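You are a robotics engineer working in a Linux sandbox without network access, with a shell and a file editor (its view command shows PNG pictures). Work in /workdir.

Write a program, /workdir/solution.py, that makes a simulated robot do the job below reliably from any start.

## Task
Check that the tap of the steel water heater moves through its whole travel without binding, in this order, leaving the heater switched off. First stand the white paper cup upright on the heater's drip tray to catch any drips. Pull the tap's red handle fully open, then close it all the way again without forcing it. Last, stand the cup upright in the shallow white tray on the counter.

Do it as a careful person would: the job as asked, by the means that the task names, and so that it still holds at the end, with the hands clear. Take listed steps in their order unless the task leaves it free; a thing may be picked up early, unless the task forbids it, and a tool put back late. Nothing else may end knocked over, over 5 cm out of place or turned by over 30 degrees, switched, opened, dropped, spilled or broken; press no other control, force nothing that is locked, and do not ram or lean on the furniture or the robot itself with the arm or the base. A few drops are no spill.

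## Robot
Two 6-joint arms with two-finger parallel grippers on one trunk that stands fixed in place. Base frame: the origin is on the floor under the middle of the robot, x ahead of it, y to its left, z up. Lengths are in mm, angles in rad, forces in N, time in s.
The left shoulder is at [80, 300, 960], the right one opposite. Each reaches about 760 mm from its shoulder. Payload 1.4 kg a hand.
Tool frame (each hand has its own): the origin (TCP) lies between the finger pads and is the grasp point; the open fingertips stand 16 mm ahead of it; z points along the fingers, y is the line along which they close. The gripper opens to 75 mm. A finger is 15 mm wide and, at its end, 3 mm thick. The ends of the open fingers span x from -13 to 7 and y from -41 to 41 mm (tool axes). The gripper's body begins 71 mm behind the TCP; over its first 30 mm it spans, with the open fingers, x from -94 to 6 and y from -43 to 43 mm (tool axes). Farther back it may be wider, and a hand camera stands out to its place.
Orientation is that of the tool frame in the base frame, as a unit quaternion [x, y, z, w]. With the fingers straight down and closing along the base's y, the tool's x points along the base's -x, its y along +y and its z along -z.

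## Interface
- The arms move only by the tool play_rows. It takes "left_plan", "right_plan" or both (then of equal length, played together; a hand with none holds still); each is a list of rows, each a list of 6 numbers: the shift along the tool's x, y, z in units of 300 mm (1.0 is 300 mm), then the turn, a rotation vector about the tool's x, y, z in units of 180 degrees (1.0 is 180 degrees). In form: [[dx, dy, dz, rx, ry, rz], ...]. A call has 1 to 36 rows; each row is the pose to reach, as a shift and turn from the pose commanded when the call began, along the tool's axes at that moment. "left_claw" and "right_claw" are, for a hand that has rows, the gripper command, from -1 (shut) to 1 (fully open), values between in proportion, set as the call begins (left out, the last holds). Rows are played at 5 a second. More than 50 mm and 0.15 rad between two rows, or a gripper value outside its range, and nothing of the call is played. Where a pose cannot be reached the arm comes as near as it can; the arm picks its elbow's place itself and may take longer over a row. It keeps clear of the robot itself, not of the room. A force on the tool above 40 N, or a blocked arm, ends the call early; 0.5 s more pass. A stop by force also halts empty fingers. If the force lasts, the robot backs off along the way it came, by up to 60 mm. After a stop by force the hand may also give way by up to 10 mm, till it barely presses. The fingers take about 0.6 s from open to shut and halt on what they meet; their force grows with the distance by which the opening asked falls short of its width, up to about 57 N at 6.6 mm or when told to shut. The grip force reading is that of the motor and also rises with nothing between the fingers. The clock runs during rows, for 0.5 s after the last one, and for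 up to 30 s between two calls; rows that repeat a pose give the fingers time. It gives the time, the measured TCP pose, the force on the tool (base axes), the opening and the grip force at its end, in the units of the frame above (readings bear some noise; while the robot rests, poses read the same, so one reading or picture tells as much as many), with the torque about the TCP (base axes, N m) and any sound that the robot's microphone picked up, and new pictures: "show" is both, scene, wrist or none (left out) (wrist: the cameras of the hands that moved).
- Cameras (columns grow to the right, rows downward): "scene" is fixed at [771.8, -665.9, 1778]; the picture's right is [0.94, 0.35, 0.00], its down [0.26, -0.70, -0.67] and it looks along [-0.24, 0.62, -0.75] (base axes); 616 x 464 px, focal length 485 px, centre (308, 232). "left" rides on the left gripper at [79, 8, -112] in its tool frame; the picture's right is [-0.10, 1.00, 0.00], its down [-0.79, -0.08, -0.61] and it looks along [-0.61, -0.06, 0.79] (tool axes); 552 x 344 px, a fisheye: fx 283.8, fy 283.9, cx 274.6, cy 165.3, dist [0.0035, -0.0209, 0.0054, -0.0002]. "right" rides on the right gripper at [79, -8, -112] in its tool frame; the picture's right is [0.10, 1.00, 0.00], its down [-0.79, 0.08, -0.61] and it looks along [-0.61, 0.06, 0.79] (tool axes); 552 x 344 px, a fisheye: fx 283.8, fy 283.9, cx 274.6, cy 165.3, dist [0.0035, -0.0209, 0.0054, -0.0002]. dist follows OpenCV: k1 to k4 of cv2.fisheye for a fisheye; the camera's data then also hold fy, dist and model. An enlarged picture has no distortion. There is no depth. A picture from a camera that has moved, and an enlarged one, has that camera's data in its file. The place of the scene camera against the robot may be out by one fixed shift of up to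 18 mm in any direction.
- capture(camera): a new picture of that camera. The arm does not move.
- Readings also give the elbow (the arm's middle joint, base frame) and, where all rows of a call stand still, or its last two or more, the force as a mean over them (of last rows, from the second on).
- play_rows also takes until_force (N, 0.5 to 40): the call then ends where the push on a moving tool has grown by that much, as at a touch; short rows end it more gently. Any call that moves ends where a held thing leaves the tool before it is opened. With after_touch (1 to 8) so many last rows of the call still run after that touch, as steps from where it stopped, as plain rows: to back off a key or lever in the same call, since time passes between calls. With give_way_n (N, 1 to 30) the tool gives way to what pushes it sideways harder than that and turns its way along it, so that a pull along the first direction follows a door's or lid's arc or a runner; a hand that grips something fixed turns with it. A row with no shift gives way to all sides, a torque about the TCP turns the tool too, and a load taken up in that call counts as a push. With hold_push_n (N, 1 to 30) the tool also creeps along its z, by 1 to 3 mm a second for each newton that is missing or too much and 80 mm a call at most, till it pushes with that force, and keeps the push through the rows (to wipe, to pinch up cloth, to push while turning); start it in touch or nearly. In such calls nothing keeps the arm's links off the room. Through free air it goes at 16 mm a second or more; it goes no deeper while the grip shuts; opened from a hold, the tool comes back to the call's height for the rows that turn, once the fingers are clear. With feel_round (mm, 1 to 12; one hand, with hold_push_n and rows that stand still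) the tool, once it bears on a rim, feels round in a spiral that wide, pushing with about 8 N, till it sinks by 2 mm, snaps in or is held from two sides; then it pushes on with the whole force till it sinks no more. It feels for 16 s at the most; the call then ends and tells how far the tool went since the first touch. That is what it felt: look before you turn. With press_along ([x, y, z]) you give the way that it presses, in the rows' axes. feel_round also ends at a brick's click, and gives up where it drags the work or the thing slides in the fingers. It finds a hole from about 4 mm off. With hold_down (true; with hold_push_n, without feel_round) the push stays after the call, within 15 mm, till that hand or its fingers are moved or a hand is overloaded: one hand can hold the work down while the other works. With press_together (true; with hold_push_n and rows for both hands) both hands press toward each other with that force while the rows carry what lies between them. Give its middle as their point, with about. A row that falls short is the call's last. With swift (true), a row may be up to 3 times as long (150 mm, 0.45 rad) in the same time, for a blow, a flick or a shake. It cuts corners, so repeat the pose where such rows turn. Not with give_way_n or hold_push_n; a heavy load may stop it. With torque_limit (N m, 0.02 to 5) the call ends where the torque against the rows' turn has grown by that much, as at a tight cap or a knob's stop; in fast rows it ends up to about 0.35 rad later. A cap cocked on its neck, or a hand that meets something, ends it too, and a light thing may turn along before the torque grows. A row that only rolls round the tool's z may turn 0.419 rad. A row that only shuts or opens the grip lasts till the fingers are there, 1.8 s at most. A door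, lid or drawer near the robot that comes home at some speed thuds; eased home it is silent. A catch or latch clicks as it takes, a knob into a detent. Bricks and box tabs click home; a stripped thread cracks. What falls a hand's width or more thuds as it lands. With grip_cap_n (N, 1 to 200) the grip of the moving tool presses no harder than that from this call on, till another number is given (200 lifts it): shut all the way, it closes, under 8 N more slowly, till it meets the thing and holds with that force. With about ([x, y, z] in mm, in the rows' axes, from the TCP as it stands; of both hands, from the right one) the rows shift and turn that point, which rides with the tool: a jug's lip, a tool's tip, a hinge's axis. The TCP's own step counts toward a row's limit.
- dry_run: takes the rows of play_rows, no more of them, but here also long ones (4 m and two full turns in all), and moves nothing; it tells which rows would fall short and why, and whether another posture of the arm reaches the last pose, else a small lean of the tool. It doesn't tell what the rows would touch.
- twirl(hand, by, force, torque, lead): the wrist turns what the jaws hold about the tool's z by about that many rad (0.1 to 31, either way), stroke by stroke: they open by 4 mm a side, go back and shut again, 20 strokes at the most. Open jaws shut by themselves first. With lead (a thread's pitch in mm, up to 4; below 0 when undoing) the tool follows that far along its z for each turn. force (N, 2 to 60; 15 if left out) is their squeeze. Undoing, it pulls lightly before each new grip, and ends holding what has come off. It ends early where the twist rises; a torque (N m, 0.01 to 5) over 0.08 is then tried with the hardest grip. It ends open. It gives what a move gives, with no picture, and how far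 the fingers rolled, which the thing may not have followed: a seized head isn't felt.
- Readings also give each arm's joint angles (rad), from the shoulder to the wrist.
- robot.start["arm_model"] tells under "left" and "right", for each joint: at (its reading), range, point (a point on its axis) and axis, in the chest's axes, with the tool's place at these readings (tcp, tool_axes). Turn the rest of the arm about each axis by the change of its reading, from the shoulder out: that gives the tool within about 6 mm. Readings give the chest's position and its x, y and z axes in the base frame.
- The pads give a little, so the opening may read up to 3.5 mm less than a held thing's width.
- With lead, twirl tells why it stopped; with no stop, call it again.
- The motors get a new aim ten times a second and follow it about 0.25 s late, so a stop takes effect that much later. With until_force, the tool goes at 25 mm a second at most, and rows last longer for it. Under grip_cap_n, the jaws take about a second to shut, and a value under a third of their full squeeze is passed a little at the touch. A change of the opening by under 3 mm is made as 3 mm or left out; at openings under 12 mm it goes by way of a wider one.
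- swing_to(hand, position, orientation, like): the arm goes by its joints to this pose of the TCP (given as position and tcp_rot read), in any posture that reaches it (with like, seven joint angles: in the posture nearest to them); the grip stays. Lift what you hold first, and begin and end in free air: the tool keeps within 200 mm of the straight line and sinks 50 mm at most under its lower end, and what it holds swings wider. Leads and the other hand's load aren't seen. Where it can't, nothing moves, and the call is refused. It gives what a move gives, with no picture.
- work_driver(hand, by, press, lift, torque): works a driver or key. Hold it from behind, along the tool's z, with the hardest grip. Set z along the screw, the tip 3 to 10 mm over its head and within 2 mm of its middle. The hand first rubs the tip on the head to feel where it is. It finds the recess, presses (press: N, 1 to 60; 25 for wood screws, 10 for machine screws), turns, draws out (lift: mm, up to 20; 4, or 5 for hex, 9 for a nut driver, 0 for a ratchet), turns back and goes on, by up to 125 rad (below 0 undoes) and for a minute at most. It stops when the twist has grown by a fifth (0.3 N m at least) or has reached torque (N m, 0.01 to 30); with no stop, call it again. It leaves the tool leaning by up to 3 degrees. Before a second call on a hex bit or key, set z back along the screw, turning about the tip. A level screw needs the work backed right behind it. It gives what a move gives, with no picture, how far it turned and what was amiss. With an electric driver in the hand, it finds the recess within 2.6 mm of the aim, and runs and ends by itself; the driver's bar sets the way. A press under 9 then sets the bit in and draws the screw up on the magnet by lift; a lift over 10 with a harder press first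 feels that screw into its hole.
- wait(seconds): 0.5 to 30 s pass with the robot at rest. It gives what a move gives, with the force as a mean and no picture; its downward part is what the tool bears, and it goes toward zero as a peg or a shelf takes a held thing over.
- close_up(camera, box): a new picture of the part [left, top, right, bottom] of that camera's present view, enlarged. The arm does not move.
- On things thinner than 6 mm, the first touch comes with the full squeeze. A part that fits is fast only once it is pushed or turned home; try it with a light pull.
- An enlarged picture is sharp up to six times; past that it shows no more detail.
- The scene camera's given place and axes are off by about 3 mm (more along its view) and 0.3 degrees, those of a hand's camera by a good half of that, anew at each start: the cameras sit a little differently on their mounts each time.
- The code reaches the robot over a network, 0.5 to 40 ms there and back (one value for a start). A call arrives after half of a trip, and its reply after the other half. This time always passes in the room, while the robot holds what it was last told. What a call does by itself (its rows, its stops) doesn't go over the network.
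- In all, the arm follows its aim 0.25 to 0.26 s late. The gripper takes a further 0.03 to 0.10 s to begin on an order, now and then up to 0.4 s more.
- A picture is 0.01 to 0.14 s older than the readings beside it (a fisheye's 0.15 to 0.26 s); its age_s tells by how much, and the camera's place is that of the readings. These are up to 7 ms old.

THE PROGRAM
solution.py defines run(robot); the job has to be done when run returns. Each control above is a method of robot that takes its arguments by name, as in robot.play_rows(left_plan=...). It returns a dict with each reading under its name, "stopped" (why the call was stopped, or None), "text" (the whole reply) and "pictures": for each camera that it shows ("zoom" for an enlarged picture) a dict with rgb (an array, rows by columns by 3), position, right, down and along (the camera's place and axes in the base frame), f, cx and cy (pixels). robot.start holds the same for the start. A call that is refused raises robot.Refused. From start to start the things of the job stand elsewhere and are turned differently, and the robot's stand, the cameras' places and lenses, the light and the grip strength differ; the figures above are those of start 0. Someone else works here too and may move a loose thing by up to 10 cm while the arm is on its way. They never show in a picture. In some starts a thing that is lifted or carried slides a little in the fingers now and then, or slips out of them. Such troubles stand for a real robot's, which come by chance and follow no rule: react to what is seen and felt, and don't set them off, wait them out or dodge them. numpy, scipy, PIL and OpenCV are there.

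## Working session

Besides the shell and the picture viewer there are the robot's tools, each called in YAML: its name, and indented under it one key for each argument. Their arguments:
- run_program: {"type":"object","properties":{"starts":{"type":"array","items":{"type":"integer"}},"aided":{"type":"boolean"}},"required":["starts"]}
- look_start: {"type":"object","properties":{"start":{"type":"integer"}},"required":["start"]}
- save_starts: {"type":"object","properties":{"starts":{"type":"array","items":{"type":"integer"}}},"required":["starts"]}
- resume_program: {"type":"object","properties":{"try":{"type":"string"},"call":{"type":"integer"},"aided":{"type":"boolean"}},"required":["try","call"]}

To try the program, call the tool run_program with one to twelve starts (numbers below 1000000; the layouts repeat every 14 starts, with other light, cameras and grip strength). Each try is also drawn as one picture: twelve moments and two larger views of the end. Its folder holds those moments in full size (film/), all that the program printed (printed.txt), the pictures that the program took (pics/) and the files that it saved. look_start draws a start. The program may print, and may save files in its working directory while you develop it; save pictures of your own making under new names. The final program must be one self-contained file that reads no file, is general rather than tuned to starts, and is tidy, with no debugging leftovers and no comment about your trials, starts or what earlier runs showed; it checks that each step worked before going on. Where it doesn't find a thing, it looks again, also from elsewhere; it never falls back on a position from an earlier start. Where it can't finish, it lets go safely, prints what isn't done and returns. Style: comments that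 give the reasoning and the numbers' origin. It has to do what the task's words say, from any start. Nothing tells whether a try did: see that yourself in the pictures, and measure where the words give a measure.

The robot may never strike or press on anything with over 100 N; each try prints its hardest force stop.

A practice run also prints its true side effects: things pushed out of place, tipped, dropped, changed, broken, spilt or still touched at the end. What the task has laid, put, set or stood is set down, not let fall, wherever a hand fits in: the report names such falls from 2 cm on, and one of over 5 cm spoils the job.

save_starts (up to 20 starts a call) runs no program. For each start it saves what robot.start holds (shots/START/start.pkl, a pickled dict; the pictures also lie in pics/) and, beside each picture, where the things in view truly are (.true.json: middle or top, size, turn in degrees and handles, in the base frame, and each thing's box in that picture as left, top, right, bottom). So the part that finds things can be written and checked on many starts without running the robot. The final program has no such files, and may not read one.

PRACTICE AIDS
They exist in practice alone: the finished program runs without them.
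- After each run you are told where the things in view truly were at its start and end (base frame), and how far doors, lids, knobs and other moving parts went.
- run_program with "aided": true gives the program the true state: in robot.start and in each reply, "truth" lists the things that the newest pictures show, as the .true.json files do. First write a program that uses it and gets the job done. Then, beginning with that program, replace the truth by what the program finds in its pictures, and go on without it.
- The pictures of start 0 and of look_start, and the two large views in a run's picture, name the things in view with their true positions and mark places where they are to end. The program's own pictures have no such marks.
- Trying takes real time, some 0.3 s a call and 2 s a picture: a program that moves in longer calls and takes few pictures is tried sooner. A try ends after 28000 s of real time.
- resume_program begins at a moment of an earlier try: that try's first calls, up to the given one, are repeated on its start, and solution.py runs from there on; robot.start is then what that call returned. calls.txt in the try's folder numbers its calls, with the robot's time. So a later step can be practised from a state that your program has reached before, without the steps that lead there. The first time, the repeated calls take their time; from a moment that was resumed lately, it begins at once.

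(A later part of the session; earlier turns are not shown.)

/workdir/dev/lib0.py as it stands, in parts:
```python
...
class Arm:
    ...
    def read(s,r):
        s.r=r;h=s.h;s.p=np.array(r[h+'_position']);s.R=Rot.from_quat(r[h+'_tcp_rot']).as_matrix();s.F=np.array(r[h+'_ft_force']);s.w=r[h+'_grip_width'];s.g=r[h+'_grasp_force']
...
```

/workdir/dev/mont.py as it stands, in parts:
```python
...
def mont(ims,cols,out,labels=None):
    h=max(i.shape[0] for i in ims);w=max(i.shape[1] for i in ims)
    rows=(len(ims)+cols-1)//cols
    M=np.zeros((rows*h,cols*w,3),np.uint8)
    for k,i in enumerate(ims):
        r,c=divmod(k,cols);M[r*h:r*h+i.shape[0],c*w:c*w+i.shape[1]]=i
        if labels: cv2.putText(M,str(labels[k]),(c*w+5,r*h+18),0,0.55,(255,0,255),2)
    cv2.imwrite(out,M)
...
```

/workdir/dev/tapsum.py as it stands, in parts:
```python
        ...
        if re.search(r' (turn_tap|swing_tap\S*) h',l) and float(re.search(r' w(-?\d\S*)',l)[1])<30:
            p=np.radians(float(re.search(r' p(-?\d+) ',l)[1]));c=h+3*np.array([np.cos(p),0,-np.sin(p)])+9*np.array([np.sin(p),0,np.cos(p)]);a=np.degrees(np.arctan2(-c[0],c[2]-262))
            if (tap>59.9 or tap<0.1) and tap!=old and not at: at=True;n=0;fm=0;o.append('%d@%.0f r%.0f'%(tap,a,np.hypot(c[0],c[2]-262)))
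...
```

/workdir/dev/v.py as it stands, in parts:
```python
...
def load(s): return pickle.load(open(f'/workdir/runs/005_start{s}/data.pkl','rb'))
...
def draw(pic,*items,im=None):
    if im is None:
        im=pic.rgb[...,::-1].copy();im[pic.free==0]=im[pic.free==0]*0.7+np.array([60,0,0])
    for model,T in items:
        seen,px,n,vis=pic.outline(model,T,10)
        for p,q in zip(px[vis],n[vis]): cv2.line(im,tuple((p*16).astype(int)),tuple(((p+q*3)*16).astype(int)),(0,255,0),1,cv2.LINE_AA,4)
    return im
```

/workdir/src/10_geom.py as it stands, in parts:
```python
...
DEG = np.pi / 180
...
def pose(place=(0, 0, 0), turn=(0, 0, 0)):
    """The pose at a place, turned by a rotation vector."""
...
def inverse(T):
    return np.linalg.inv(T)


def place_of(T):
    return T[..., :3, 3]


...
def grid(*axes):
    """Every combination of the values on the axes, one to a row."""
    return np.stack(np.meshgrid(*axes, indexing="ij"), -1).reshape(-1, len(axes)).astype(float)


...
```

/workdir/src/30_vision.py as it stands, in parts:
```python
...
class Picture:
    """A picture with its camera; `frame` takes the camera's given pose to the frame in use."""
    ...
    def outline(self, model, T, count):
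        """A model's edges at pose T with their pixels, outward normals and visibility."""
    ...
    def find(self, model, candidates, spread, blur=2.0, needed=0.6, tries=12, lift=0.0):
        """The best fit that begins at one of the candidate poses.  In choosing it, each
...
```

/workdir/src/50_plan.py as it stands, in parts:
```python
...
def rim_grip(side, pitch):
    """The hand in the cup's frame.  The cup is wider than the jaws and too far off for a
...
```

```bash
cd /workdir && cat src/60_bench.py src/70_job.py
```

```text
# ----------------------------------------------------------------------------
# Looking at the bench
# ----------------------------------------------------------------------------

SURE, LIKELY = 0.58, 0.48
HEATER_FOOT = (HEATER_FRONT, HEATER_BACK, -HEATER_HALF, HEATER_HALF)


def around(across, step, up=0):
    """Shifts on a grid round the origin."""
    line, heights = (np.arange(-(span // step), span // step + 1) * step for span in (across, up))
    return pose(grid(line, line, heights))


def upright(ways):
    """Poses from rows of x, y, z and the turn about z."""
    return pose(ways[:, :3], Z * ways[:, 3:])


def inside(span, places, margin=0.0):
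    x, y = places[..., 0], places[..., 1]
    return ((x > span[0] - margin) & (x < span[1] + margin)
            & (y > span[2] - margin) & (y < span[3] + margin))


def best_seen(fits, name):
    """The pose of the first sure fit, or else of the best likely one."""
    best = Fit(None, LIKELY)
    for fit in fits:
        best = max(best, fit, key=lambda one: one.score)
        if best.score > SURE:
            break
    if best.pose is None:
        raise Setback(f"{name} is not to be seen")
    return best.pose


class Bench:
    def __init__(self, robot):
        self.robot = robot
        self.arms = [Arm(robot, side) for side in ("left", "right")]
        self.frame = np.eye(4)
        self.tap_angle = 0.0
        self.cup, self.tray = np.eye(4), None

    def scene(self, place=None, size=None):
        if place is None:
            data = self.robot.capture(camera="scene")["pictures"]["scene"]
        else:
            whole = Picture(self.robot.start["pictures"]["scene"], self.frame)
            share = size * whole.focal[1] / np.linalg.norm(place - place_of(whole.pose)) / whole.size[1]
            half = whole.size / 2 * np.clip(share, 1 / 6, 0.9)
            middle = np.clip(whole.project(place), half, whole.size - half)
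            box = [int(v) for v in (*(middle - half), *(middle + half))]
            data = self.robot.close_up(camera="scene", box=box)["pictures"]["zoom"]
        picture = Picture(data, self.frame)
        for arm in self.arms:
            arm.hide_in(picture)
        return picture

    def by_nearness(self, place):
        return sorted(self.arms, key=lambda arm: np.linalg.norm(place - arm.shoulder))

    def rest_arms(self, but=None):
        for arm in self.arms:
            if arm is not but:
                arm.rest()

    def bring(self, arm):
        self.rest_arms(but=arm)
        arm.face(SPOUT * [1, 1, 0], 190, 205, 54 * DEG)
        arm.set_jaws(FULL_OPENING)
        return self.sight_heater(arm)

    def surveys(self, place):
        for arm in sorted(self.by_nearness(place), key=lambda arm: not arm.out):
            yield self.bring(arm)
            for heading in (0, 25, -25):
                arm.travel(arm.raised(heading * DEG, 57 * DEG))
                yield arm.picture(wide=True)

    def find_heater(self):
        model = heater_with_handle(0.0)
        ways = grid(np.arange(450, 950, 8), np.arange(-450, 450, 8), [COUNTER_HEIGHT], np.arange(-30, 31, 10) * DEG)
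        rough = self.scene().find(model, upright(ways), [20, 20, 12, .005, .005, .1], needed=0.4)
        fit = self.scene(apply(rough.pose, [PIVOT - 30 * Z])[0], 580).find(
            model, rough.pose @ around(12, 4, 12), [20, 20, 12, .005, .005, .05], needed=0.4)
        self.frame = inverse(fit.pose)
        for arm in self.arms:
            arm.frame = self.frame

    def tray_candidates(self, picture, ways):
        ways = ways[~inside(DRIP_FRAME, ways, 80) & ~inside(HEATER_FOOT, ways, 80)]
        trays = upright(ways)
        floors = picture.brightness(apply(trays, grid([-110, -40, 40, 110], [-70, 0, 70], [TRAY_FLOOR])))
        return trays[(floors < 0.7 * np.nanpercentile(floors, 75)).mean(-1) < 0.3]

    def scene_tray(self, ways):
        spread = [20, 20, 2, .003, .003, .1]
        picture = self.scene()
        rough = picture.find(tray_model, self.tray_candidates(picture, ways), spread)
        return self.scene(place_of(rough.pose), 420).find(tray_model, rough.pose @ around(24, 3), spread)

    def find_tray(self):
        ways = grid(np.arange(-240, 260, 10), np.arange(-650, 650, 10), [0], np.arange(0, 180, 6) * DEG)

        def fits():
            yield self.scene_tray(ways)
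            for picture in self.surveys(-300 * Y if self.tray is None else place_of(self.tray)):
                yield picture.find(tray_model, self.tray_candidates(picture, ways), [20, 20, 8, .02, .02, .1])

        self.tray = best_seen(fits(), "the white tray")

    def tray_has_moved(self):
        nearby = np.arange(-130, 131, 8)
        fit = self.scene_tray(grid(nearby, nearby, [0], np.arange(0, 180, 5) * DEG) + [*self.tray[:2, 3], 0, 0])
        moved = fit.score > SURE and distance(fit.pose, self.tray) > 20
        if moved:
            self.tray = fit.pose
        return moved

    def room_in_tray(self, places):
        """How far places lie inside the white tray's rim."""
        local = (places - place_of(self.tray))[..., :2] @ self.tray[:2, :2]
        return (TRAY_HALF - np.abs(local)).min(-1)

    def ground(self, places, margin=0):
        """The height of what a cup stands on at these places, or of all within a margin."""
        height = np.where(inside(DRIP_FRAME, places, margin), DRIP_TOP, 0.0)
        if self.tray is None:
            return height
        return np.where(self.room_in_tray(places) > -margin, TRAY_RIM if margin else TRAY_FLOOR, height)

    def standing(self, places):
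        places = np.array(places, float)
        places[..., 2] = self.ground(places) + CUP_HEIGHT
        return pose(places)

    def sight_heater(self, arm, doubt=9):
        picture = arm.picture()
        swing = np.arange(-doubt, doubt + 0.1, 0.75) * DEG
        errors = grid([0], [0], [-25, 0, 25], swing, swing, np.array([-4, 0, 4]) * DEG)
        candidates = picture.pose @ pose(errors[:, :3], errors[:, 3:]) @ inverse(picture.pose)
        fit = picture.find(heater_with_handle(self.tap_angle), candidates, [20, 20, 20, .06, .06, .06], 3.0, 0.25, 20)
        error = best_seen([fit], "the heater")
        arm.correct(inverse(error) @ arm.hand)
        picture.pose = inverse(error) @ picture.pose
        return picture

    def find_cup(self):
        places = grid(np.arange(-260, 300, 5), np.arange(-650, 700, 5), [0])
        everywhere = self.standing(places[~inside(HEATER_FOOT, places, 30)])

        def by_scene():
            self.rest_arms()
            rough = self.scene().find(cup_model, everywhere, [20, 20, 2, .005, .005, 0])
            yield self.scene(place_of(rough.pose) - 50 * Z, 260).find(cup_model, rough.pose @ around(15, 3), [20, 20, 3, .005, .005, 0])

        by_hand = (picture.find(cup_model, everywhere, [20, 20, 6, .03, .03, 0], 3.0)
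                   for picture in self.surveys(place_of(self.cup)))
        looks = (by_hand, by_scene()) if any(arm.out for arm in self.arms) else (by_scene(), by_hand)
        self.cup = self.standing(place_of(best_seen(chain(*looks), "the cup")))
        return self.cup

    def sight_cup(self, arm, cup, across, step, up):
        fit = arm.picture().find(cup_model, cup @ around(across, step, up), [15, 15, 15, .05, .05, 0], 3.0, 0.35, 20)
        seen = best_seen([fit], "the cup")
        in_hand = inverse(arm.hand) @ seen
        level = pose(place_of(self.standing(place_of(seen))), np.cross(seen[:3, 2], Z)) @ pose(-place_of(seen))
        arm.correct(level @ arm.hand, Z)
        return pose(place_of(arm.hand @ in_hand))

    def sight_grip(self, arm, grip):
        """The hand in the frame of the cup that it holds."""
        ways = grid(*[np.arange(-6, 7, 3)] * 3, [-8 * DEG, 0, 8 * DEG], np.arange(-24, 25, 4) * DEG, [-8 * DEG, 0, 8 * DEG])
        candidates = arm.hand @ pose(ways[:, :3], ways[:, 3:]) @ inverse(grip)
        fit = arm.picture().find(cup_model, candidates, [10, 10, 10, .1, .1, 0], 3.0, 0.3, 20, 0.01)
        if fit.score < 0.4:
            raise Setback("the cup is not in the hand")
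        return inverse(fit.pose) @ arm.hand

    def read_tap(self, arm):
        angles = handle_pose(np.arange(-6, 70, 1.0) * DEG)

        def fits():
            for _ in range(2):
                yield self.scene(PIVOT + [-30, 0, 50], 200).find(handle_model, angles, [1, 1, 1, .003, .1, 0], needed=0.8)
                self.rest_arms()
            self.bring(arm)
            arm.face(PIVOT, 200, 70, 10 * DEG)
            yield self.sight_heater(arm).find(handle_model, angles, [1, 1, 1, .01, .1, 0])

        self.tap_angle = -turn_of(best_seen(fits(), "the tap's handle"))[1]
        return self.tap_angle


# ----------------------------------------------------------------------------
# The job
# ----------------------------------------------------------------------------

CUP_SQUEEZE = 10.0
CARRY_GAP = 24.0
CARRY_LANE = -90.0
TRIES = 6


def ahead_of(hand):
    return unit(hand[:3, 2] * [1, 1, 0])


def backed_out(hand):
    return shifted(hand, -ahead_of(hand) * max(hand[0, 3] - CARRY_LANE, 0) / max(ahead_of(hand)[0], 0.5))


class Job:
    def __init__(self, robot):
        self.robot = robot
        self.bench = Bench(robot)
        self.grip = None

    def under_spout(self, arm, side):
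        heading = arm.heading_to(SPOUT)
        return self.bench.standing(SPOUT - 16 * ring(heading) + 3 * side * ring(heading + np.pi / 2))

    def in_tray(self, arm, side):
        bench = self.bench
        places = apply(bench.tray, grid(np.arange(-80, 81, 5), np.arange(-40, 41, 5), [0]))
        far = np.linalg.norm((places - arm.shoulder)[:, :2], axis=1) - 630
        cost = ((TRAY_HALF[1] - bench.room_in_tray(places)) / 20) ** 2 + (np.maximum(far, 0) / 25) ** 2
        cost += (np.linalg.norm(places - place_of(bench.tray), axis=1) / 100) ** 2
        return bench.standing(places[np.argmin(cost)])

    def between_arms(self):
        bench = self.bench
        places = grid(np.arange(-190, 0, 5), np.arange(-400, 400, 5), [0])
        places = places[~inside(DRIP_FRAME, places, 55)]
        if bench.tray is not None:
            places = places[bench.room_in_tray(places) < -60]
        far = np.max([np.linalg.norm(places - arm.shoulder, axis=1) for arm in bench.arms], axis=0)
        return bench.standing(places[np.argmin(far)])

    def holding(self, arm, cup):
        hand = best_hand(arm, cup, self.grip, np.arange(-18, 19, 2))[1]
        if hand is None:
            raise Setback("the cup's place is out of reach")
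        return hand

    def pick(self, arm, grip):
        bench = self.bench
        cup = bench.cup
        hand = best_hand(arm, cup, grip)[1]
        arm.set_jaws(CUP_OPENING)
        arm.go(shifted(off_rim(hand, cup), 10 * Z - 30 * hand[:3, 2]), speed=100)
        bench.cup = bench.sight_cup(arm, cup, 24, 3, 15)
        hand = shifted(hand, place_of(bench.cup) - place_of(cup))
        arm.settle(off_rim(hand, cup), 9, 50)
        arm.ease(hand)
        arm.set_jaws(0, CUP_SQUEEZE)
        if arm.opening < 1:
            raise Setback("the fingers missed the cup's wall")
        self.grip = grip
        arm.settle(off_rim(arm.hand, cup), 10)

    def carry(self, arm, goal):
        bench = self.bench
        self.grip, seen_at = bench.sight_grip(arm, self.grip), arm.opening
        last = self.holding(arm, goal)
        last = shifted(last, -8 * ahead_of(last))
        for stop in (backed_out(arm.hand), backed_out(last), last):
            start = arm.hand
            count = int((np.linalg.norm(place_of(stop - start)[:2]) + 55) / 60)
            for i in range(count):
                if abs(arm.opening - seen_at) > 1.2:
                    self.grip, seen_at = bench.sight_grip(arm, self.grip), arm.opening
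                hands = np.array([arm.hand, between(start, stop, (i + 1) / count)])
                middles = apply(hands @ inverse(self.grip), [-Z * CUP_HEIGHT / 2])[:, 0]
                below = bench.ground(middles, CUP_FOOT + 25).max()
                hands[:, 2, 3] += below + CARRY_GAP + CUP_HEIGHT / 2 - middles[:, 2]
                if hands[0, 2, 3] > arm.hand[2, 3] + 7:
                    arm.settle(hands[0], 6)
                arm.settle(hands[1], 12, 80)

    def set_down(self, arm, goal):
        self.grip = self.bench.sight_grip(arm, self.grip)
        hand = self.holding(arm, goal)
        arm.ease(shifted(hand, 8 * Z))
        self.lower(arm, hand[2, 3] - 35)
        if arm.hand[2, 3] > hand[2, 3] + 16:
            raise Setback("the cup meets something above its place")
        self.withdraw(arm)

    def lower(self, arm, lowest):
        pressed = 0
        while pressed < 10 and arm.hand[2, 3] > lowest:
            before = arm.hand[2, 3]
            arm.nudge(shifted(arm.hand, -5 * Z), 20)
            sunk = before - arm.hand[2, 3]
            pressed = pressed + 5 - sunk if sunk < 2.5 else 0
        arm.nudge(shifted(arm.hand, pressed * Z), 30)

    def withdraw(self, arm):
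        self.grip = None
        arm.set_jaws(max(arm.opening, CUP_OPENING - 4))
        arm.settle(shifted(off_rim(arm.hand, np.eye(4)), 4 * Z), 10)
        arm.nudge(shifted(arm.hand, 20 * Z - 70 * ahead_of(arm.hand)), 100)

    def move_cup(self, spot):
        bench = self.bench
        move = plan_move(bench.arms, bench.cup, spot)
        halfway = self.between_arms()
        first_leg = plan_move(bench.arms, bench.cup, lambda arm, side: halfway)
        if first_leg.cost + plan_move(bench.arms, halfway, spot).cost + 12 < move.cost:
            move, spot = first_leg, lambda arm, side: halfway
        arm = move.arm
        bench.bring(arm)
        arm.face(place_of(bench.cup), 130, 90, 40 * DEG)
        bench.cup = bench.sight_cup(arm, bench.cup, 120, 6, 24)
        move = plan_move([arm], bench.cup, spot)
        if np.isinf(move.cost):
            raise Setback("the cup is out of reach")
        self.pick(arm, move.grip)
        goal = spot(arm, move.side)
        self.carry(arm, goal)
        if spot == self.in_tray and bench.tray_has_moved():
            goal = spot(arm, move.side)
            self.carry(arm, goal)
        self.set_down(arm, goal)

    def turn_tap(self, arm, goal, effort):
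        bench = self.bench
        way = np.sign(goal - bench.tap_angle)
        hand = tap_hand(arm, bench.tap_angle)
        if not arm.out:
            bench.bring(arm)
        arm.face(PIVOT, 200, 70, 10 * DEG)
        arm.set_jaws(FULL_OPENING)
        bench.sight_heater(arm)
        arm.set_jaws(TAP_OPENING)
        arm.go(shifted(hand, -70 * ahead_of(hand)))
        bench.sight_heater(arm, 4.5)
        arm.ease(hand)
        arm.set_jaws(0, 20 + 5 * effort)
        if not 14 < arm.opening < 28:
            raise Setback("the fingers missed the tap's handle")

        def hand_angle():
            x, _, z = apply(arm.hand, [TAP_CONTACT])[0] - PIVOT
            return np.arctan2(-x, z)

        pressed = 0
        for _ in range(40):
            angle = hand_angle()
            to_go = way * (goal - angle)
            step, limit = (12, 15) if to_go > 13 * DEG else (2.5, 2.2)
            if to_go < -(8 + 3 * effort) * DEG:
                break
            along = handle_pose(angle + way * step / 2 / TAP_RADIUS)[:3, 0] * -way
            arm.nudge(shifted(arm.hand, step * along))
            pressed = max(0, 0.7 * pressed + 0.85 * step - way * (hand_angle() - angle) * TAP_RADIUS)
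            if pressed > limit + effort:
                break
        bench.tap_angle = np.clip(hand_angle(), 0, TAP_TRAVEL)
        arm.steer([arm.read], 60)
        arm.set_jaws(TAP_OPENING)
        arm.go(shifted(arm.hand, -70 * ahead_of(arm.hand)), speed=80)

    def recover(self):
        for arm in self.bench.arms:
            if arm.out:
                arm.steer([arm.read], 60)
                if self.grip is not None and arm.opening > 1:
                    try:
                        self.carry(arm, self.bench.cup)
                        self.set_down(arm, self.bench.cup)
                    except Setback:
                        self.lower(arm, CUP_HEIGHT - 30)
                        self.withdraw(arm)
                else:
                    arm.set_jaws(min(arm.opening + 26, TAP_OPENING) if arm.opening < 25 else arm.opening)
                    self.withdraw(arm)
                arm.regain_aim()

    def persist(self, is_done, act):
        for attempt in range(TRIES + 1):
            try:
                if is_done():
                    return True
                if attempt < TRIES:
                    act(attempt)
            except Setback as setback:
                print(f"Setback: {setback}.")
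                self.recover()
        return False

    def run(self):
        bench = self.bench
        bench.find_heater()
        arm = bench.by_nearness(PIVOT)[0]

        def cup_under_spout():
            return np.linalg.norm((place_of(bench.find_cup()) - SPOUT)[:2]) < 28

        def cup_in_tray():
            bench.rest_arms()
            bench.find_tray()
            return bench.room_in_tray(place_of(bench.find_cup())) > CUP_FOOT

        steps = [
            ("stand the cup on the drip tray", cup_under_spout, lambda attempt: self.move_cup(self.under_spout)),
            ("open the tap", lambda: bench.read_tap(arm) > TAP_TRAVEL - 1.5 * DEG, lambda attempt: self.turn_tap(arm, TAP_TRAVEL, attempt)),
            ("close the tap", lambda: bench.read_tap(arm) < 1.2 * DEG, lambda attempt: self.turn_tap(arm, 0, attempt)),
            ("stand the cup in the white tray", cup_in_tray, lambda attempt: self.move_cup(self.in_tray)),
        ]
        for name, is_done, act in steps:
            if not self.persist(is_done, act):
                print("Not done:", name)
                break
        bench.rest_arms()


def run(robot):
    Job(robot).run()
```

```bash
cd /workdir && cat build.sh dev/trace.py dev/sum.py dev/lg.sh dev/err.py dev/v.py; ls dev runs
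```

```text
#!/bin/sh
cd /workdir; cat src/*.py > solution.py; [ "$1" = dev ] && cat dev/trace.py $2 >> solution.py; python3 -m py_compile solution.py; rm -rf __pycache__; wc -l solution.py


# ---- dev trace (not in the final program) ----
import sys as _sys, time as _time, pickle as _pickle
np.set_printoptions(precision=1,suppress=True,linewidth=200)
_LOG=open('log.txt','w');_N=[0];_TR={}
def _log(*a): print(*a,file=_LOG,flush=True)
def _who(skip=2):
    f=_sys._getframe(skip);n=[]
    while f and len(n)<3:
        if f.f_code.co_name not in('steer','play','run','_run','<lambda>','<module>','_run_code','run_path','_run_module_code','_run_module_as_main','nudge','go','fits','best_seen','<genexpr>','by_scene','persist'): n.append(f.f_code.co_name)
        f=f.f_back
    return '<'.join(n)
def _v(a): return '['+' '.join('%.0f'%x for x in a)+']'
def _truth(r):
    o=''
    for t in r.get('truth',[]) or []:
        if t['name']=='paper cup': s='CUP%s t%s z%s'%(_v(t['centre']),t['tilt'],'%.0f'%(t['foot_top_z'][0]-860))
        elif t['name']=='hot water tap': s='TAP %s'%t['now']
        elif t['name']=='tasting tray' and 'top' in t: s='TRAY%s %s'%(_v(t['top']),t['yaw'])
        else: continue
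        if _TR.get(t['name'])!=s: o+=' '+s
        _TR[t['name']]=s
    return o
class _R:
    def __init__(s,r): s._r=r;s.start=r.start;s.Refused=r.Refused;s.n=0;s.last=None;s.t=''
    def __getattr__(s,k):
        def f(**kw):
            s.n+=1;r=getattr(s._r,k)(**kw);s.last=r;s.t+=_truth(r);r.pop('truth',None);return r
        return f
_play=Arm.play
def _p(s,aims,**o):
    try: _play(s,aims,**o)
    finally:
        r=s.robot.last;ex=[l for l in r['text'].split('\n') if not l.startswith(('left_','right_','chest','clock','left joints','right joints'))]
        z=s.hand[:3,2]
        _log('#%d %.0fs %s %s h%s y%.0f p%.0f lag%s%s F%s w%.1f g%.0f%s'%(s.robot.n,r.get('clock',0),s.side[0],_who(),_v(place_of(s.hand)),np.arctan2(z[1],z[0])/DEG,-np.arcsin(z[2])/DEG,_v(place_of(s.read)-place_of(s.aim)),_v(turn_of(inverse(s.aim)@s.read)/DEG),_v(s.force),s.opening,r.get(s.side+'_grasp_force',0),s.robot.t),*ex);s.robot.t=''
Arm.play=_p
_find=Picture.find
def _f(s,model,cands,*a,**k):
    t=_time.process_time();fit=_find(s,model,cands,*a,**k);_N[0]+=1
    im=s.rgb[...,::-1].copy();im[s.free==0]=im[s.free==0]*0.7+np.array([50,0,0])
    seen,px,n,vis=s.outline(model,fit.pose,10)
    for p,q in zip(px[vis],n[vis]): cv2.line(im,tuple((p*16).astype(int)),tuple(((p+q*4)*16).astype(int)),(0,255,0),1,cv2.LINE_AA,4)
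    cv2.putText(im,'%s %.2f'%(_who(),fit.score),(5,im.shape[0]-8),0,.45,(0,255,255),1);cv2.imwrite('f%02d.jpg'%_N[0],im)
    g=s.gradients;s.gradients={};_pickle.dump((s.__dict__,fit.pose,fit.score,model.__name__,_who(),cands[len(cands)//2]),open('f%02d.pkl'%_N[0],'wb'));s.gradients=g
    _log('  f%02d FIT %s %s %.2f'%(_N[0],model.__name__,_who(),fit.score),place_of(fit.pose),'axis',fit.pose[:2,2]/DEG,'turn',turn_of(fit.pose)/DEG,'%.1fs'%(_time.process_time()-t));return fit
Picture.find=_f
_si=Setback.__init__
def _s(s,*a): _si(s,*a);_log('  SETBACK',_who(),*a)
Setback.__init__=_s
_run=run
def run(robot):
    r=_R(robot);_log(_truth(robot.start),[t['pivot'] for t in robot.start.get('truth',[]) if t['name']=='hot water tap'])
    try: _run(r)
    except Exception:
        import traceback;_log(traceback.format_exc());print('CRASH')
import sys,re,glob,numpy as np
for d in sorted(glob.glob('/workdir/runs/%s_start*'%sys.argv[1]),key=lambda d:int(d.split('start')[-1])):
    L=open(d+'/log.txt').read().split('\n');m=re.search(r'\[\[([\d.]+), ([-\d.]+)',L[0]);P=np.array([float(m[1]),float(m[2])]) if m else None
    o=[];cup=None;tap=None;zs=[];tilt=0;prev=''
    TR=None
    for l in L:
        m=re.search(r'TRAY\[(\S+) (\S+) \S+\] (\S+)',l)
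        if m: TR=np.array([m[1],m[2],m[3]],float)
        m=re.search(r'CUP\[(\S+) (\S+) (\S+)\] t(\S+) z(\S+)',l)
        if m and P is not None:
            c=np.array([float(m[1]),float(m[2])])-P;mv=0 if cup is None else np.linalg.norm(c-cup);cup=c;tilt=max(tilt,float(m[4]))
            if 'carry' in l:
                g=24 if abs(c[1])<154 and c[0]>-165 else 0
                if TR is not None:
                    q=c+P-TR[:2];a=np.radians(TR[2])
                    if abs(q@[np.cos(a),np.sin(a)])<185 and abs(q@[-np.sin(a),np.cos(a)])<145: g=30
                zs.append(int(m[5])-g)
            elif mv>25 and 'set_down' not in l: o.append('MOVED%d@%s'%(mv,l.split()[3][:18]))
        else: mv=0
        m=re.search(r'TAP (\S+)',l)
        if m: tap=float(m[1])
        if 'TRAY[' in l and l.startswith('#'): o.append(re.search(r'TRAY\[.*?\] \S+',l)[0]+'@'+l.split()[3][:14])
        if 'FIT' in l:
            w=l.split();who=w[3].split('<')[0] if not w[3][0].isdigit() else 'chk';sc=re.search(r' (\d\.\d\d) \[',l)[1]
            if w[2]=='handle_model': a=-float(re.search(r'turn \[(.*?)\]',l)[1].split()[1]);x='tap%.0f'%a+('/%s(%s)'%(tap,sc[1:]) if float(sc)<.75 or tap is not None and abs(tap-a)>.5 else '');o+=[x]*(x not in o[-1:])
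            elif float(sc)<0.58: o.append('%s:%s%s'%(w[0],who,sc[1:]))
        elif 'SETBACK' in l: o.append('**'+l.strip()[8:110]+'**')
        elif 'Traceback' in l: o.append('CRASH '+' '.join(L[-6:])[-300:])
        elif l.startswith('#'):
            w=l.split();ex=re.sub(r' (CUP\[.*?\] t\S+ z\S+|TAP \S+|TRAY\[.*?\] \S+)','',re.split(r' g\d+',l,maxsplit=1)[1]).strip()
            if ex: o.append('!%s %s'%(w[0],ex[:70]))
            wd=float(re.search(r' w(-?\d\S*)',l)[1])
            if w[3].startswith('set_jaws<pick') and wd<20: o.append('| %s %s w%.1f mv%d'%(w[2].upper(),re.search(r' (p-?\d+) ',l)[1],wd,mv));tilt=0;zs=[]
            if 'set_jaws' in w[3] and 'withdraw' in w[3] and cup is not None: o.append('z%s..%s t%d w%.1f put(%d,%d)'%(min(zs,default=0),max(zs,default=0),tilt,pw,*cup));tilt=0;put=cup
            if 'withdraw' in prev and 'withdraw' not in l and cup is not None and 'put' in o[-1]: o.append('d%d t%d'%(np.linalg.norm(cup-put),tilt))
            if 'set_jaws' in w[3] and 'withdraw' in w[3] and cup is None: o.append('w%.1f put'%pw)
            if 'turn_tap' in w[3] and 'set_jaws' in w[3] and wd<30: o.append('| w%.0f'%wd)
            prev=w[3];pw=wd;T=w[1]
    print(d.split('start')[-1]+':',T,' '.join(o))
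#!/bin/sh
# lg.sh run start from-regex to-regex [nth]
awk -v a="$3" -v b="$4" -v n="${5:-1}" '!on&&$0~a{c++;on=1} on&&c==n{print} on&&$0~b{on=0}' /workdir/runs/$1_start$2/log.txt | sed -e 's/<move_cup//; s/ g[0-9]*//; s/ [0-9]*s \([lr]\) / /; s/ F\[[^]]*\]//; s/ turn \[.*//; s/ FIT [a-z_]*//; s/\(lag\[[^]]*\]\)\[[^]]*\]/\1/; s/settle</s</' | cut -c1-130
import re,glob,sys,numpy as np
for d in sorted(sum((glob.glob('/workdir/runs/%s*'%a) for a in sys.argv[1:]),[])):
    L=open(d+'/log.txt').read().split('\n');m=re.search(r'\[\[([\d.]+), ([-\d.]+)',L[0]);P=np.array([float(m[1]),float(m[2]),860-52.5]);o=[];cup=None
    for i,l in enumerate(L):
        m=re.search(r'CUP\[(.*?)\] t(\d+)',l)
        if m: cup=np.array(m[1].split(),float)-P
        if 'FIT cup' in l and cup is not None and float(re.search(r' (\d\.\d\d) \[',l)[1])>.55:
            v=[np.array(x.split(),float) for x in re.findall(r'\[(.*?)\]',l)];e=v[0]-cup;e[:2]-=52*np.radians(v[1]);w=l.split()[3]
            k={'sight_cup<move_cup':'look','sight_cup<pick<move_cup':'pre','sight_grip<set_down<move_cup':'put'}.get(w)
            if k: o.append('%s(%d,%d,%d)'%(k,*np.round(e)))
    print(d.split('start')[-1],' '.join(o[:6]))
import pickle,sys,glob,time,json
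for f in sorted(glob.glob('/workdir/src/*.py')): exec(compile(open(f).read(),f,'exec'))
from mont import mont
np.set_printoptions(precision=1,suppress=True,linewidth=200)
def load(s): return pickle.load(open(f'/workdir/runs/005_start{s}/data.pkl','rb'))
def tr(T,n): return [t for t in T if t['name']==n][0]
def shot(s): return pickle.load(open(f'/workdir/shots/{s}/start.pkl','rb')),json.load(open(f'/workdir/shots/{s}/pics/000_scene.true.json'))['things']
def draw(pic,*items,im=None):
    if im is None:
        im=pic.rgb[...,::-1].copy();im[pic.free==0]=im[pic.free==0]*0.7+np.array([60,0,0])
    for model,T in items:
        seen,px,n,vis=pic.outline(model,T,10)
        for p,q in zip(px[vis],n[vis]): cv2.line(im,tuple((p*16).astype(int)),tuple(((p+q*3)*16).astype(int)),(0,255,0),1,cv2.LINE_AA,4)
    return im
dev:
ba.py
ba2.py
e1.py
e2.py
e3.py
e4.py
err.py
fits.pkl
lg.sh
lib0.py
m1.py
meas.py
mont.py
sum.py
t1.py
t2.py
t3.py
t4.py
t5.py
t6.py
tapsum.py
trace.py
v.py

runs:
002_start17
002_start4
003_start4
004_start4
005_start0
005_start17
005_start4
005_start6
005_start7
005_start8
006_start0
006_start4
006_start7
007_start0
007_start4
007_start8
008_start0
008_start8
009_start13
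009_start2
009_start3
009_start4
009_start7
009_start8
010_start1
010_start10
010_start12
010_start14
010_start17
010_start18
010_start5
010_start6
010_start9
011_start20
011_start21
011_start22
011_start23
011_start24
011_start26
011_start27
011_start28
011_start29
011_start30
011_start31
011_start32
```

```bash
cd /workdir && for s in 20 22 29; do echo == $s; grep -n "sight_grip\|SETBACK" runs/011_start$s/log.txt | head -9 | cut -c1-150; done; cat dev/mont.py
```

```text
== 20
21:  f08 FIT cup_model sight_grip<carry<move_cup 0.63 [-157.4  357.1  141.9] axis [-6.4 -1. ] turn [ 0.  -6.5 17.6] 0.4s
31:  f09 FIT cup_model sight_grip<set_down<move_cup 0.65 [-72.2   9.6 159.2] axis [-7.1  1.4] turn [ -0.3  -7.3 -17.6] 0.3s
36:  SETBACK settle<ease<set_down something holds up the left hand
38:  f10 FIT cup_model sight_grip<carry<recover 0.65 [-53.9   8.6 148.6] axis [-3.7  1.3] turn [ -0.9  -3.8 -11.5] 0.4s
46:  f11 FIT cup_model sight_grip<set_down<recover 0.60 [-157.2  356.7  143.3] axis [12.1  3. ] turn [-3.4 12.1 -3.8] 0.3s
50:  SETBACK settle<ease<set_down something holds up the left hand
78:  f18 FIT cup_model sight_grip<carry<move_cup 0.72 [-109.9  377.8  129. ] axis [-4.2  0.1] turn [-1.4 -4.1 35.4] 0.3s
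88:  f19 FIT cup_model sight_grip<set_down<move_cup 0.80 [-86.6  14.7 154.6] axis [-4.  -0.2] turn [  0.6  -4.  -11.5] 0.4s
192:  f37 FIT cup_model sight_grip<carry<move_cup 0.73 [-58.9  19.2 174.5] axis [-6.8  3. ] turn [-2.5 -7.  -8.6] 0.3s
== 22
21:  f08 FIT cup_model sight_grip<carry<move_cup 0.85 [ 16.3 242.7 135.6] axis [-6.8 -3.1] turn [ 1.2 -7.5 30.9] 0.4s
26:  f09 FIT cup_model sight_grip<carry<move_cup 0.69 [-82.7 158.8 155.7] axis [-10.5  -1.6] turn [ -1.7 -10.7  35.9] 0.4s
32:  f10 FIT cup_model sight_grip<set_down<move_cup 0.82 [-65.3   2.6 153.7] axis [-6.5  2.7] turn [-4.2 -5.7 27. ] 0.3s
127:  f28 FIT cup_model sight_grip<carry<move_cup 0.71 [-56.3  13.3 165. ] axis [-7.2  2.9] turn [-2.5 -7.4 -6.3] 0.4s
137:  f31 FIT cup_model sight_grip<set_down<move_cup 0.65 [-196.6 -306.7  163.8] axis [13.7 -8.4] turn [  3.9  16.1 -36. ] 0.4s
142:  SETBACK settle<ease<set_down something holds up the left hand
144:  f32 FIT cup_model sight_grip<carry<recover 0.64 [-175.2 -319.2  140.5] axis [ 6.5 -3.7] turn [  0.6   7.8 -50.7] 0.4s
152:  f33 FIT cup_model sight_grip<carry<recover 0.52 [-123.9  -45.1  156.5] axis [0.5 0.5] turn [ -0.6   0.5 -11.8] 0.3s
156:  f34 FIT cup_model sight_grip<set_down<recover 0.52 [-28.9  18.9 166. ] axis [5.5 2.5] turn [ -3.1   5.2 -13.8] 0.4s
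== 29
20:  f08 FIT cup_model sight_grip<carry<move_cup 0.66 [-163.   352.5  146.5] axis [8.3 4.1] turn [-2.7  9.  18.7] 0.4s
27:  f09 FIT cup_model sight_grip<carry<move_cup 0.72 [-134.4  133.3  159.9] axis [-18.4   3.7] turn [ -5.2 -18.4   8.9] 0.4s
31:  f10 FIT cup_model sight_grip<set_down<move_cup 0.65 [-74.9  16.3 164.6] axis [-21.5   6.6] turn [ -5.  -22.5  -8.9] 0.3s
34:  SETBACK settle<ease<set_down something holds up the left hand
36:  f11 FIT cup_model sight_grip<carry<recover 0.67 [-58.2  12.6 168. ] axis [-13.6   4.1] turn [ -2.9 -14.1  -9.9] 0.4s
42:  f12 FIT cup_model sight_grip<carry<recover 0.59 [-111.7   83.6  157.3] axis [9.2 2.8] turn [-3.3  9.1 -5.9] 0.4s
48:  f13 FIT cup_model sight_grip<set_down<recover 0.35 [-152.8  351.6  143.9] axis [8.7 5.5] turn [-4.8  9.2  9.6] 0.4s
49:  SETBACK sight_grip<set_down<recover the cup is not in the hand
84:  SETBACK find_cup<cup_under_spout the cup is not to be seen
import sys,cv2,numpy as np
def mont(ims,cols,out,labels=None):
    h=max(i.shape[0] for i in ims);w=max(i.shape[1] for i in ims)
    rows=(len(ims)+cols-1)//cols
    M=np.zeros((rows*h,cols*w,3),np.uint8)
    for k,i in enumerate(ims):
        r,c=divmod(k,cols);M[r*h:r*h+i.shape[0],c*w:c*w+i.shape[1]]=i
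        if labels: cv2.putText(M,str(labels[k]),(c*w+5,r*h+18),0,0.55,(255,0,255),2)
    cv2.imwrite(out,M)
if __name__=='__main__':
    fs=sys.argv[3:]
    mont([cv2.imread(f) for f in fs],int(sys.argv[2]),sys.argv[1],[f[-30:] for f in fs])
```

```bash
cd /workdir && python3 dev/mont.py /tmp/m.jpg 3 runs/011_start20/f09.jpg runs/011_start20/f11.jpg runs/011_start22/f31.jpg runs/011_start22/f10.jpg runs/011_start29/f08.jpg runs/011_start29/f10.jpg && python3 -c "
import cv2;i=cv2.imread('/tmp/m.jpg');print(i.shape);cv2.imwrite('/tmp/m.jpg',cv2.resize(i,None,fx=1400/i.shape[1],fy=1400/i.shape[1],interpolation=cv2.INTER_AREA))"
```

```text
(1104, 1656, 3)
```

View /tmp/m.jpg

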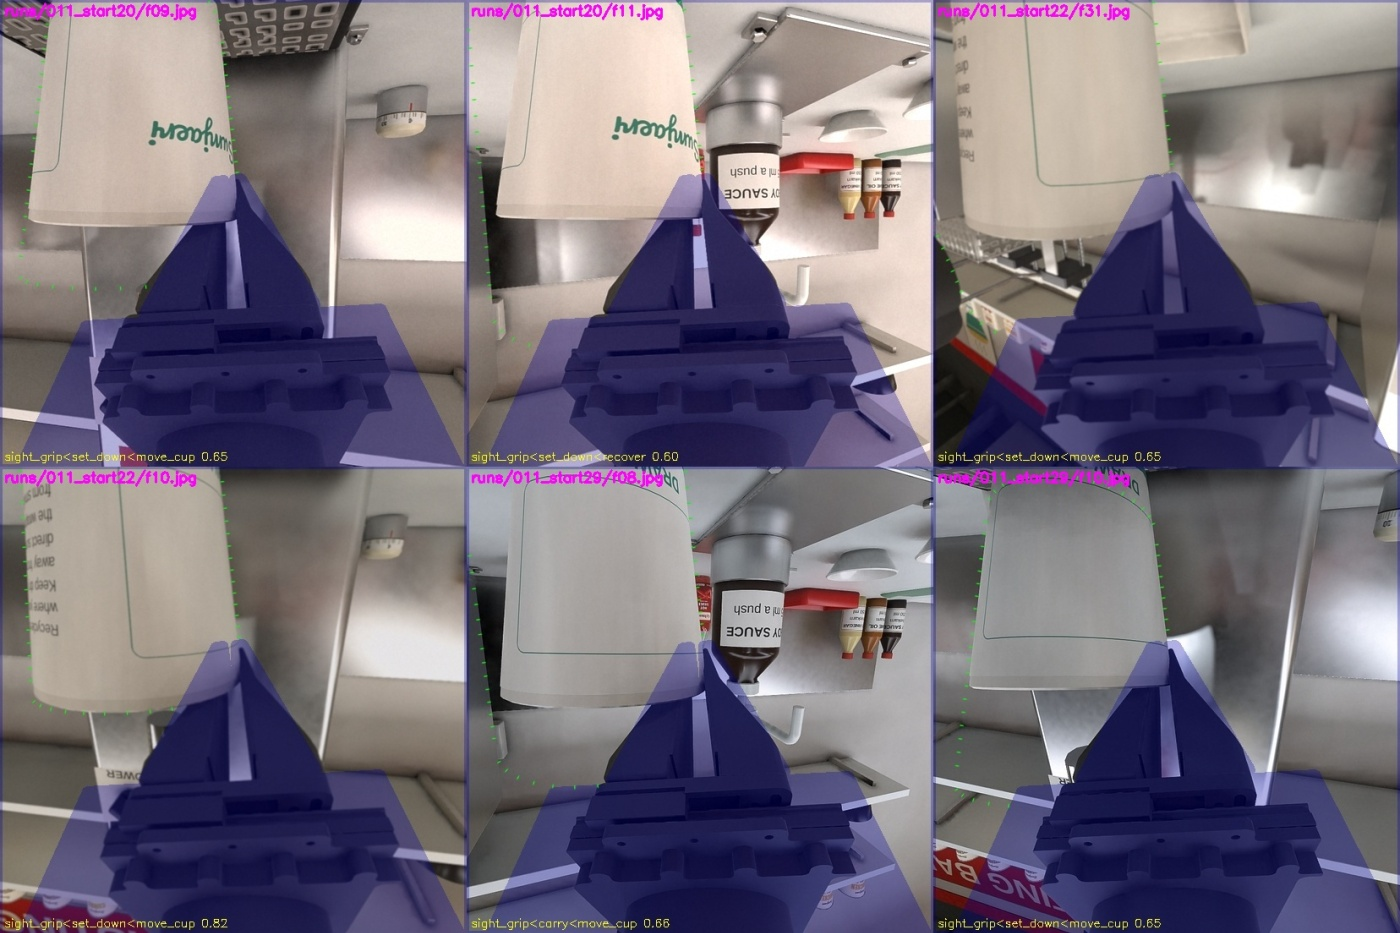

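```bash
cd /workdir && cat > dev/g1.py <<'EOF'
import sys;sys.path.insert(0,'/workdir/dev')
exec(open('/workdir/dev/v.py').read())
import re
from multiprocessing import Pool
def getpic(f):
    d,T,sc,mn,who,mid=pickle.load(open(f,'rb'));p=Picture.__new__(Picture);p.__dict__=d;return p,T,sc,mn,who,mid
def cam_in_tool(side):
    s=1 if side=='l' else -1
    R=Rotation.from_matrix(np.column_stack([[-.1*s,1,0],[-.79,-.08*s,-.61],[-.61,-.06*s,.79]]));return pose([79,8*s,-112],R.as_rotvec())
items=[]
for d in sorted(glob.glob('/workdir/runs/0[01][019]_start*')):
    try: L=open(d+'/log.txt').read().split('\n')
    except: continue
    side=None;ok=True;tilt=None
    for l in L:
        if l.startswith('#'):
            side=l.split()[2];w=float(re.search(r' w(-?\d\S*)',l)[1])
            if 'set_jaws<pick' in l: pitch=float(re.search(r' p(-?\d+) ',l)[1])
            m=re.search(r'CUP\[(.*?)\] t(\d+)',l)
            if m: tilt=m[2]
        elif 'sight_grip' in l and 'FIT' in l: items.append((d+'/'+l.split()[0]+'.pkl',side,pitch,w,tilt))
def work(it):
    f,side,pitch,w,tilt=it
    p,T,sc,mn,who,mid=getpic(f)
    hand=p.pose@inverse(cam_in_tool(side))
    sd=-np.sign((inverse(hand)@mid)[1,3])
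    grip=rim_grip(sd,pitch*DEG)
    raw=p.rgb
    p.rgb=cv2.medianBlur(raw,9)
    ways = grid(np.arange(-9, 10, 3),[-3,0,3],[-6,0,6], [-8 * DEG, 0, 8 * DEG], np.arange(-24, 25, 4) * DEG, [-8 * DEG, 0, 8 * DEG])
    c = hand @ pose(ways[:, :3], ways[:, 3:]) @ inverse(grip)
    fit=p.find(cup_model,c,[6,6,6,.1,.1,0],3.0,0.5,12)
    p.rgb=raw
    g=inverse(fit.pose)@hand
    im=draw(p,(cup_model,fit.pose));
    seen,px,n,vis=p.outline(cup_model,fit.pose,10)
    for q in px[vis]: cv2.circle(im,tuple(q.astype(int)),4,(0,0,255),-1)
    im=cv2.resize(im[:400],None,fx=.36,fy=.36,interpolation=cv2.INTER_AREA)
    return f[14:-4],w,fit.score,place_of(g)[2]-grip[2,3],np.hypot(*g[:2,3]),np.arccos(fit.pose[2,2])/DEG,tilt,im
if __name__=='__main__':
    R=Pool().map(work,items);print(len(R))
    A=np.array([r[1:6] for r in R]);print(np.percentile(A,[0,5,25,50,75,95,100],axis=0).round(2).tolist())
    o=sorted(R,key=lambda r:r[2])
    for r in o[:14]: print(r[0],np.round(r[1:6],2).tolist(),r[6])
    e=[r[5]-float(r[6]) for r in R if r[6]];print('tilt err',np.percentile(e,[0,5,50,95,100]))
    o2=sorted(R,key=lambda r:r[3])
    sel=o[:21]+o2[:7]+o2[-7:]
    mont([r[-1] for r in sel],7,'/tmp/m.jpg',['%.2f %.0f t%.0f'%(r[2],r[3],r[5]) for r in sel])
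EOF
nproc; time python3 dev/g1.py
```

```text
2
137
[[2.4, 0.22, -12.93, 37.15, 0.05], [4.0, 0.57, -4.9, 38.73, 0.59], [6.1, 0.65, -1.29, 40.07, 2.82], [7.0, 0.73, -0.03, 40.98, 6.12], [7.9, 0.79, 1.7, 41.88, 8.37], [9.02, 0.83, 6.05, 43.02, 16.7], [11.8, 0.86, 11.14, 46.36, 31.04]]
011_start29/f13 [4.0, 0.22, -12.93, 37.15, 31.04] None
011_start29/f12 [4.0, 0.39, -5.42, 40.49, 11.96] None
009_start4/f31 [3.2, 0.48, 4.21, 43.0, 13.13] 10
011_start21/f37 [5.9, 0.49, -0.05, 40.67, 2.07] None
011_start31/f27 [7.7, 0.51, 4.12, 39.17, 2.02] None
011_start26/f08 [6.4, 0.56, -0.74, 39.08, 6.14] None
009_start13/f36 [6.5, 0.56, 4.35, 40.97, 7.41] 4
009_start2/f28 [8.4, 0.58, -0.65, 40.69, 5.65] 2
011_start28/f27 [9.9, 0.58, -4.69, 38.36, 8.92] None
011_start20/f38 [2.4, 0.58, 6.03, 42.54, 6.04] None
010_start10/f43 [4.4, 0.6, 3.31, 42.85, 4.04] 3
009_start7/f28 [7.9, 0.6, -3.06, 42.09, 2.82] 0
010_start12/f08 [6.1, 0.6, 0.5, 41.68, 7.42] 5
010_start10/f35 [7.8, 0.61, -1.6, 42.51, 2.19] 2
tilt err [-3.  -1.6  1.7  3.1  3.7]
real	0m15.564s
user	0m28.716s
sys	0m0.955s
```

View /tmp/m.jpg

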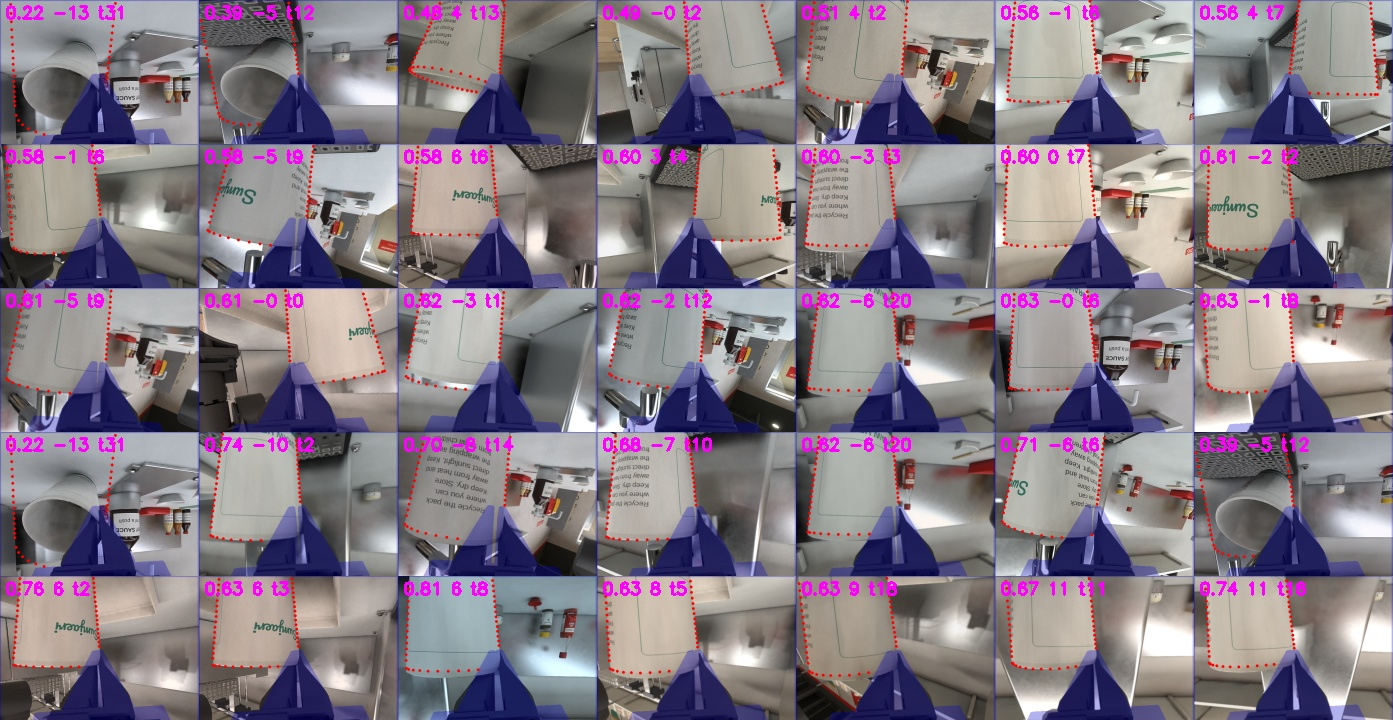

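```bash
cd /workdir && cat > dev/g2.py <<'EOF'
import sys;sys.path.insert(0,'/workdir/dev')
exec(open('/workdir/dev/v.py').read())
import re
def getpic(f):
    d,T,sc,mn,who,mid=pickle.load(open(f,'rb'));p=Picture.__new__(Picture);p.__dict__=d;return p,T,sc,mn,who,mid
ims=[];lab=[]
for d in sorted(glob.glob('/workdir/runs/011_start*')):
    L=open(d+'/log.txt').read().split('\n')
    fs=[l.split()[0] for l in L if 'FIT tray' in l]
    p,T,sc,*_=getpic(d+'/'+fs[1]+'.pkl')
    ims.append(cv2.resize(draw(p),None,fx=.57,fy=.57,interpolation=cv2.INTER_AREA));lab.append(d[-2:]+' %.2f'%sc)
mont(ims,4,'/tmp/m.jpg',lab)
EOF
python3 dev/g2.py
```

```text
Traceback (most recent call last):
  File "/workdir/dev/g2.py", line 10, in <module>
    p,T,sc,*_=getpic(d+'/'+fs[1]+'.pkl')
                           ~~^^^
IndexError: list index out of range
```

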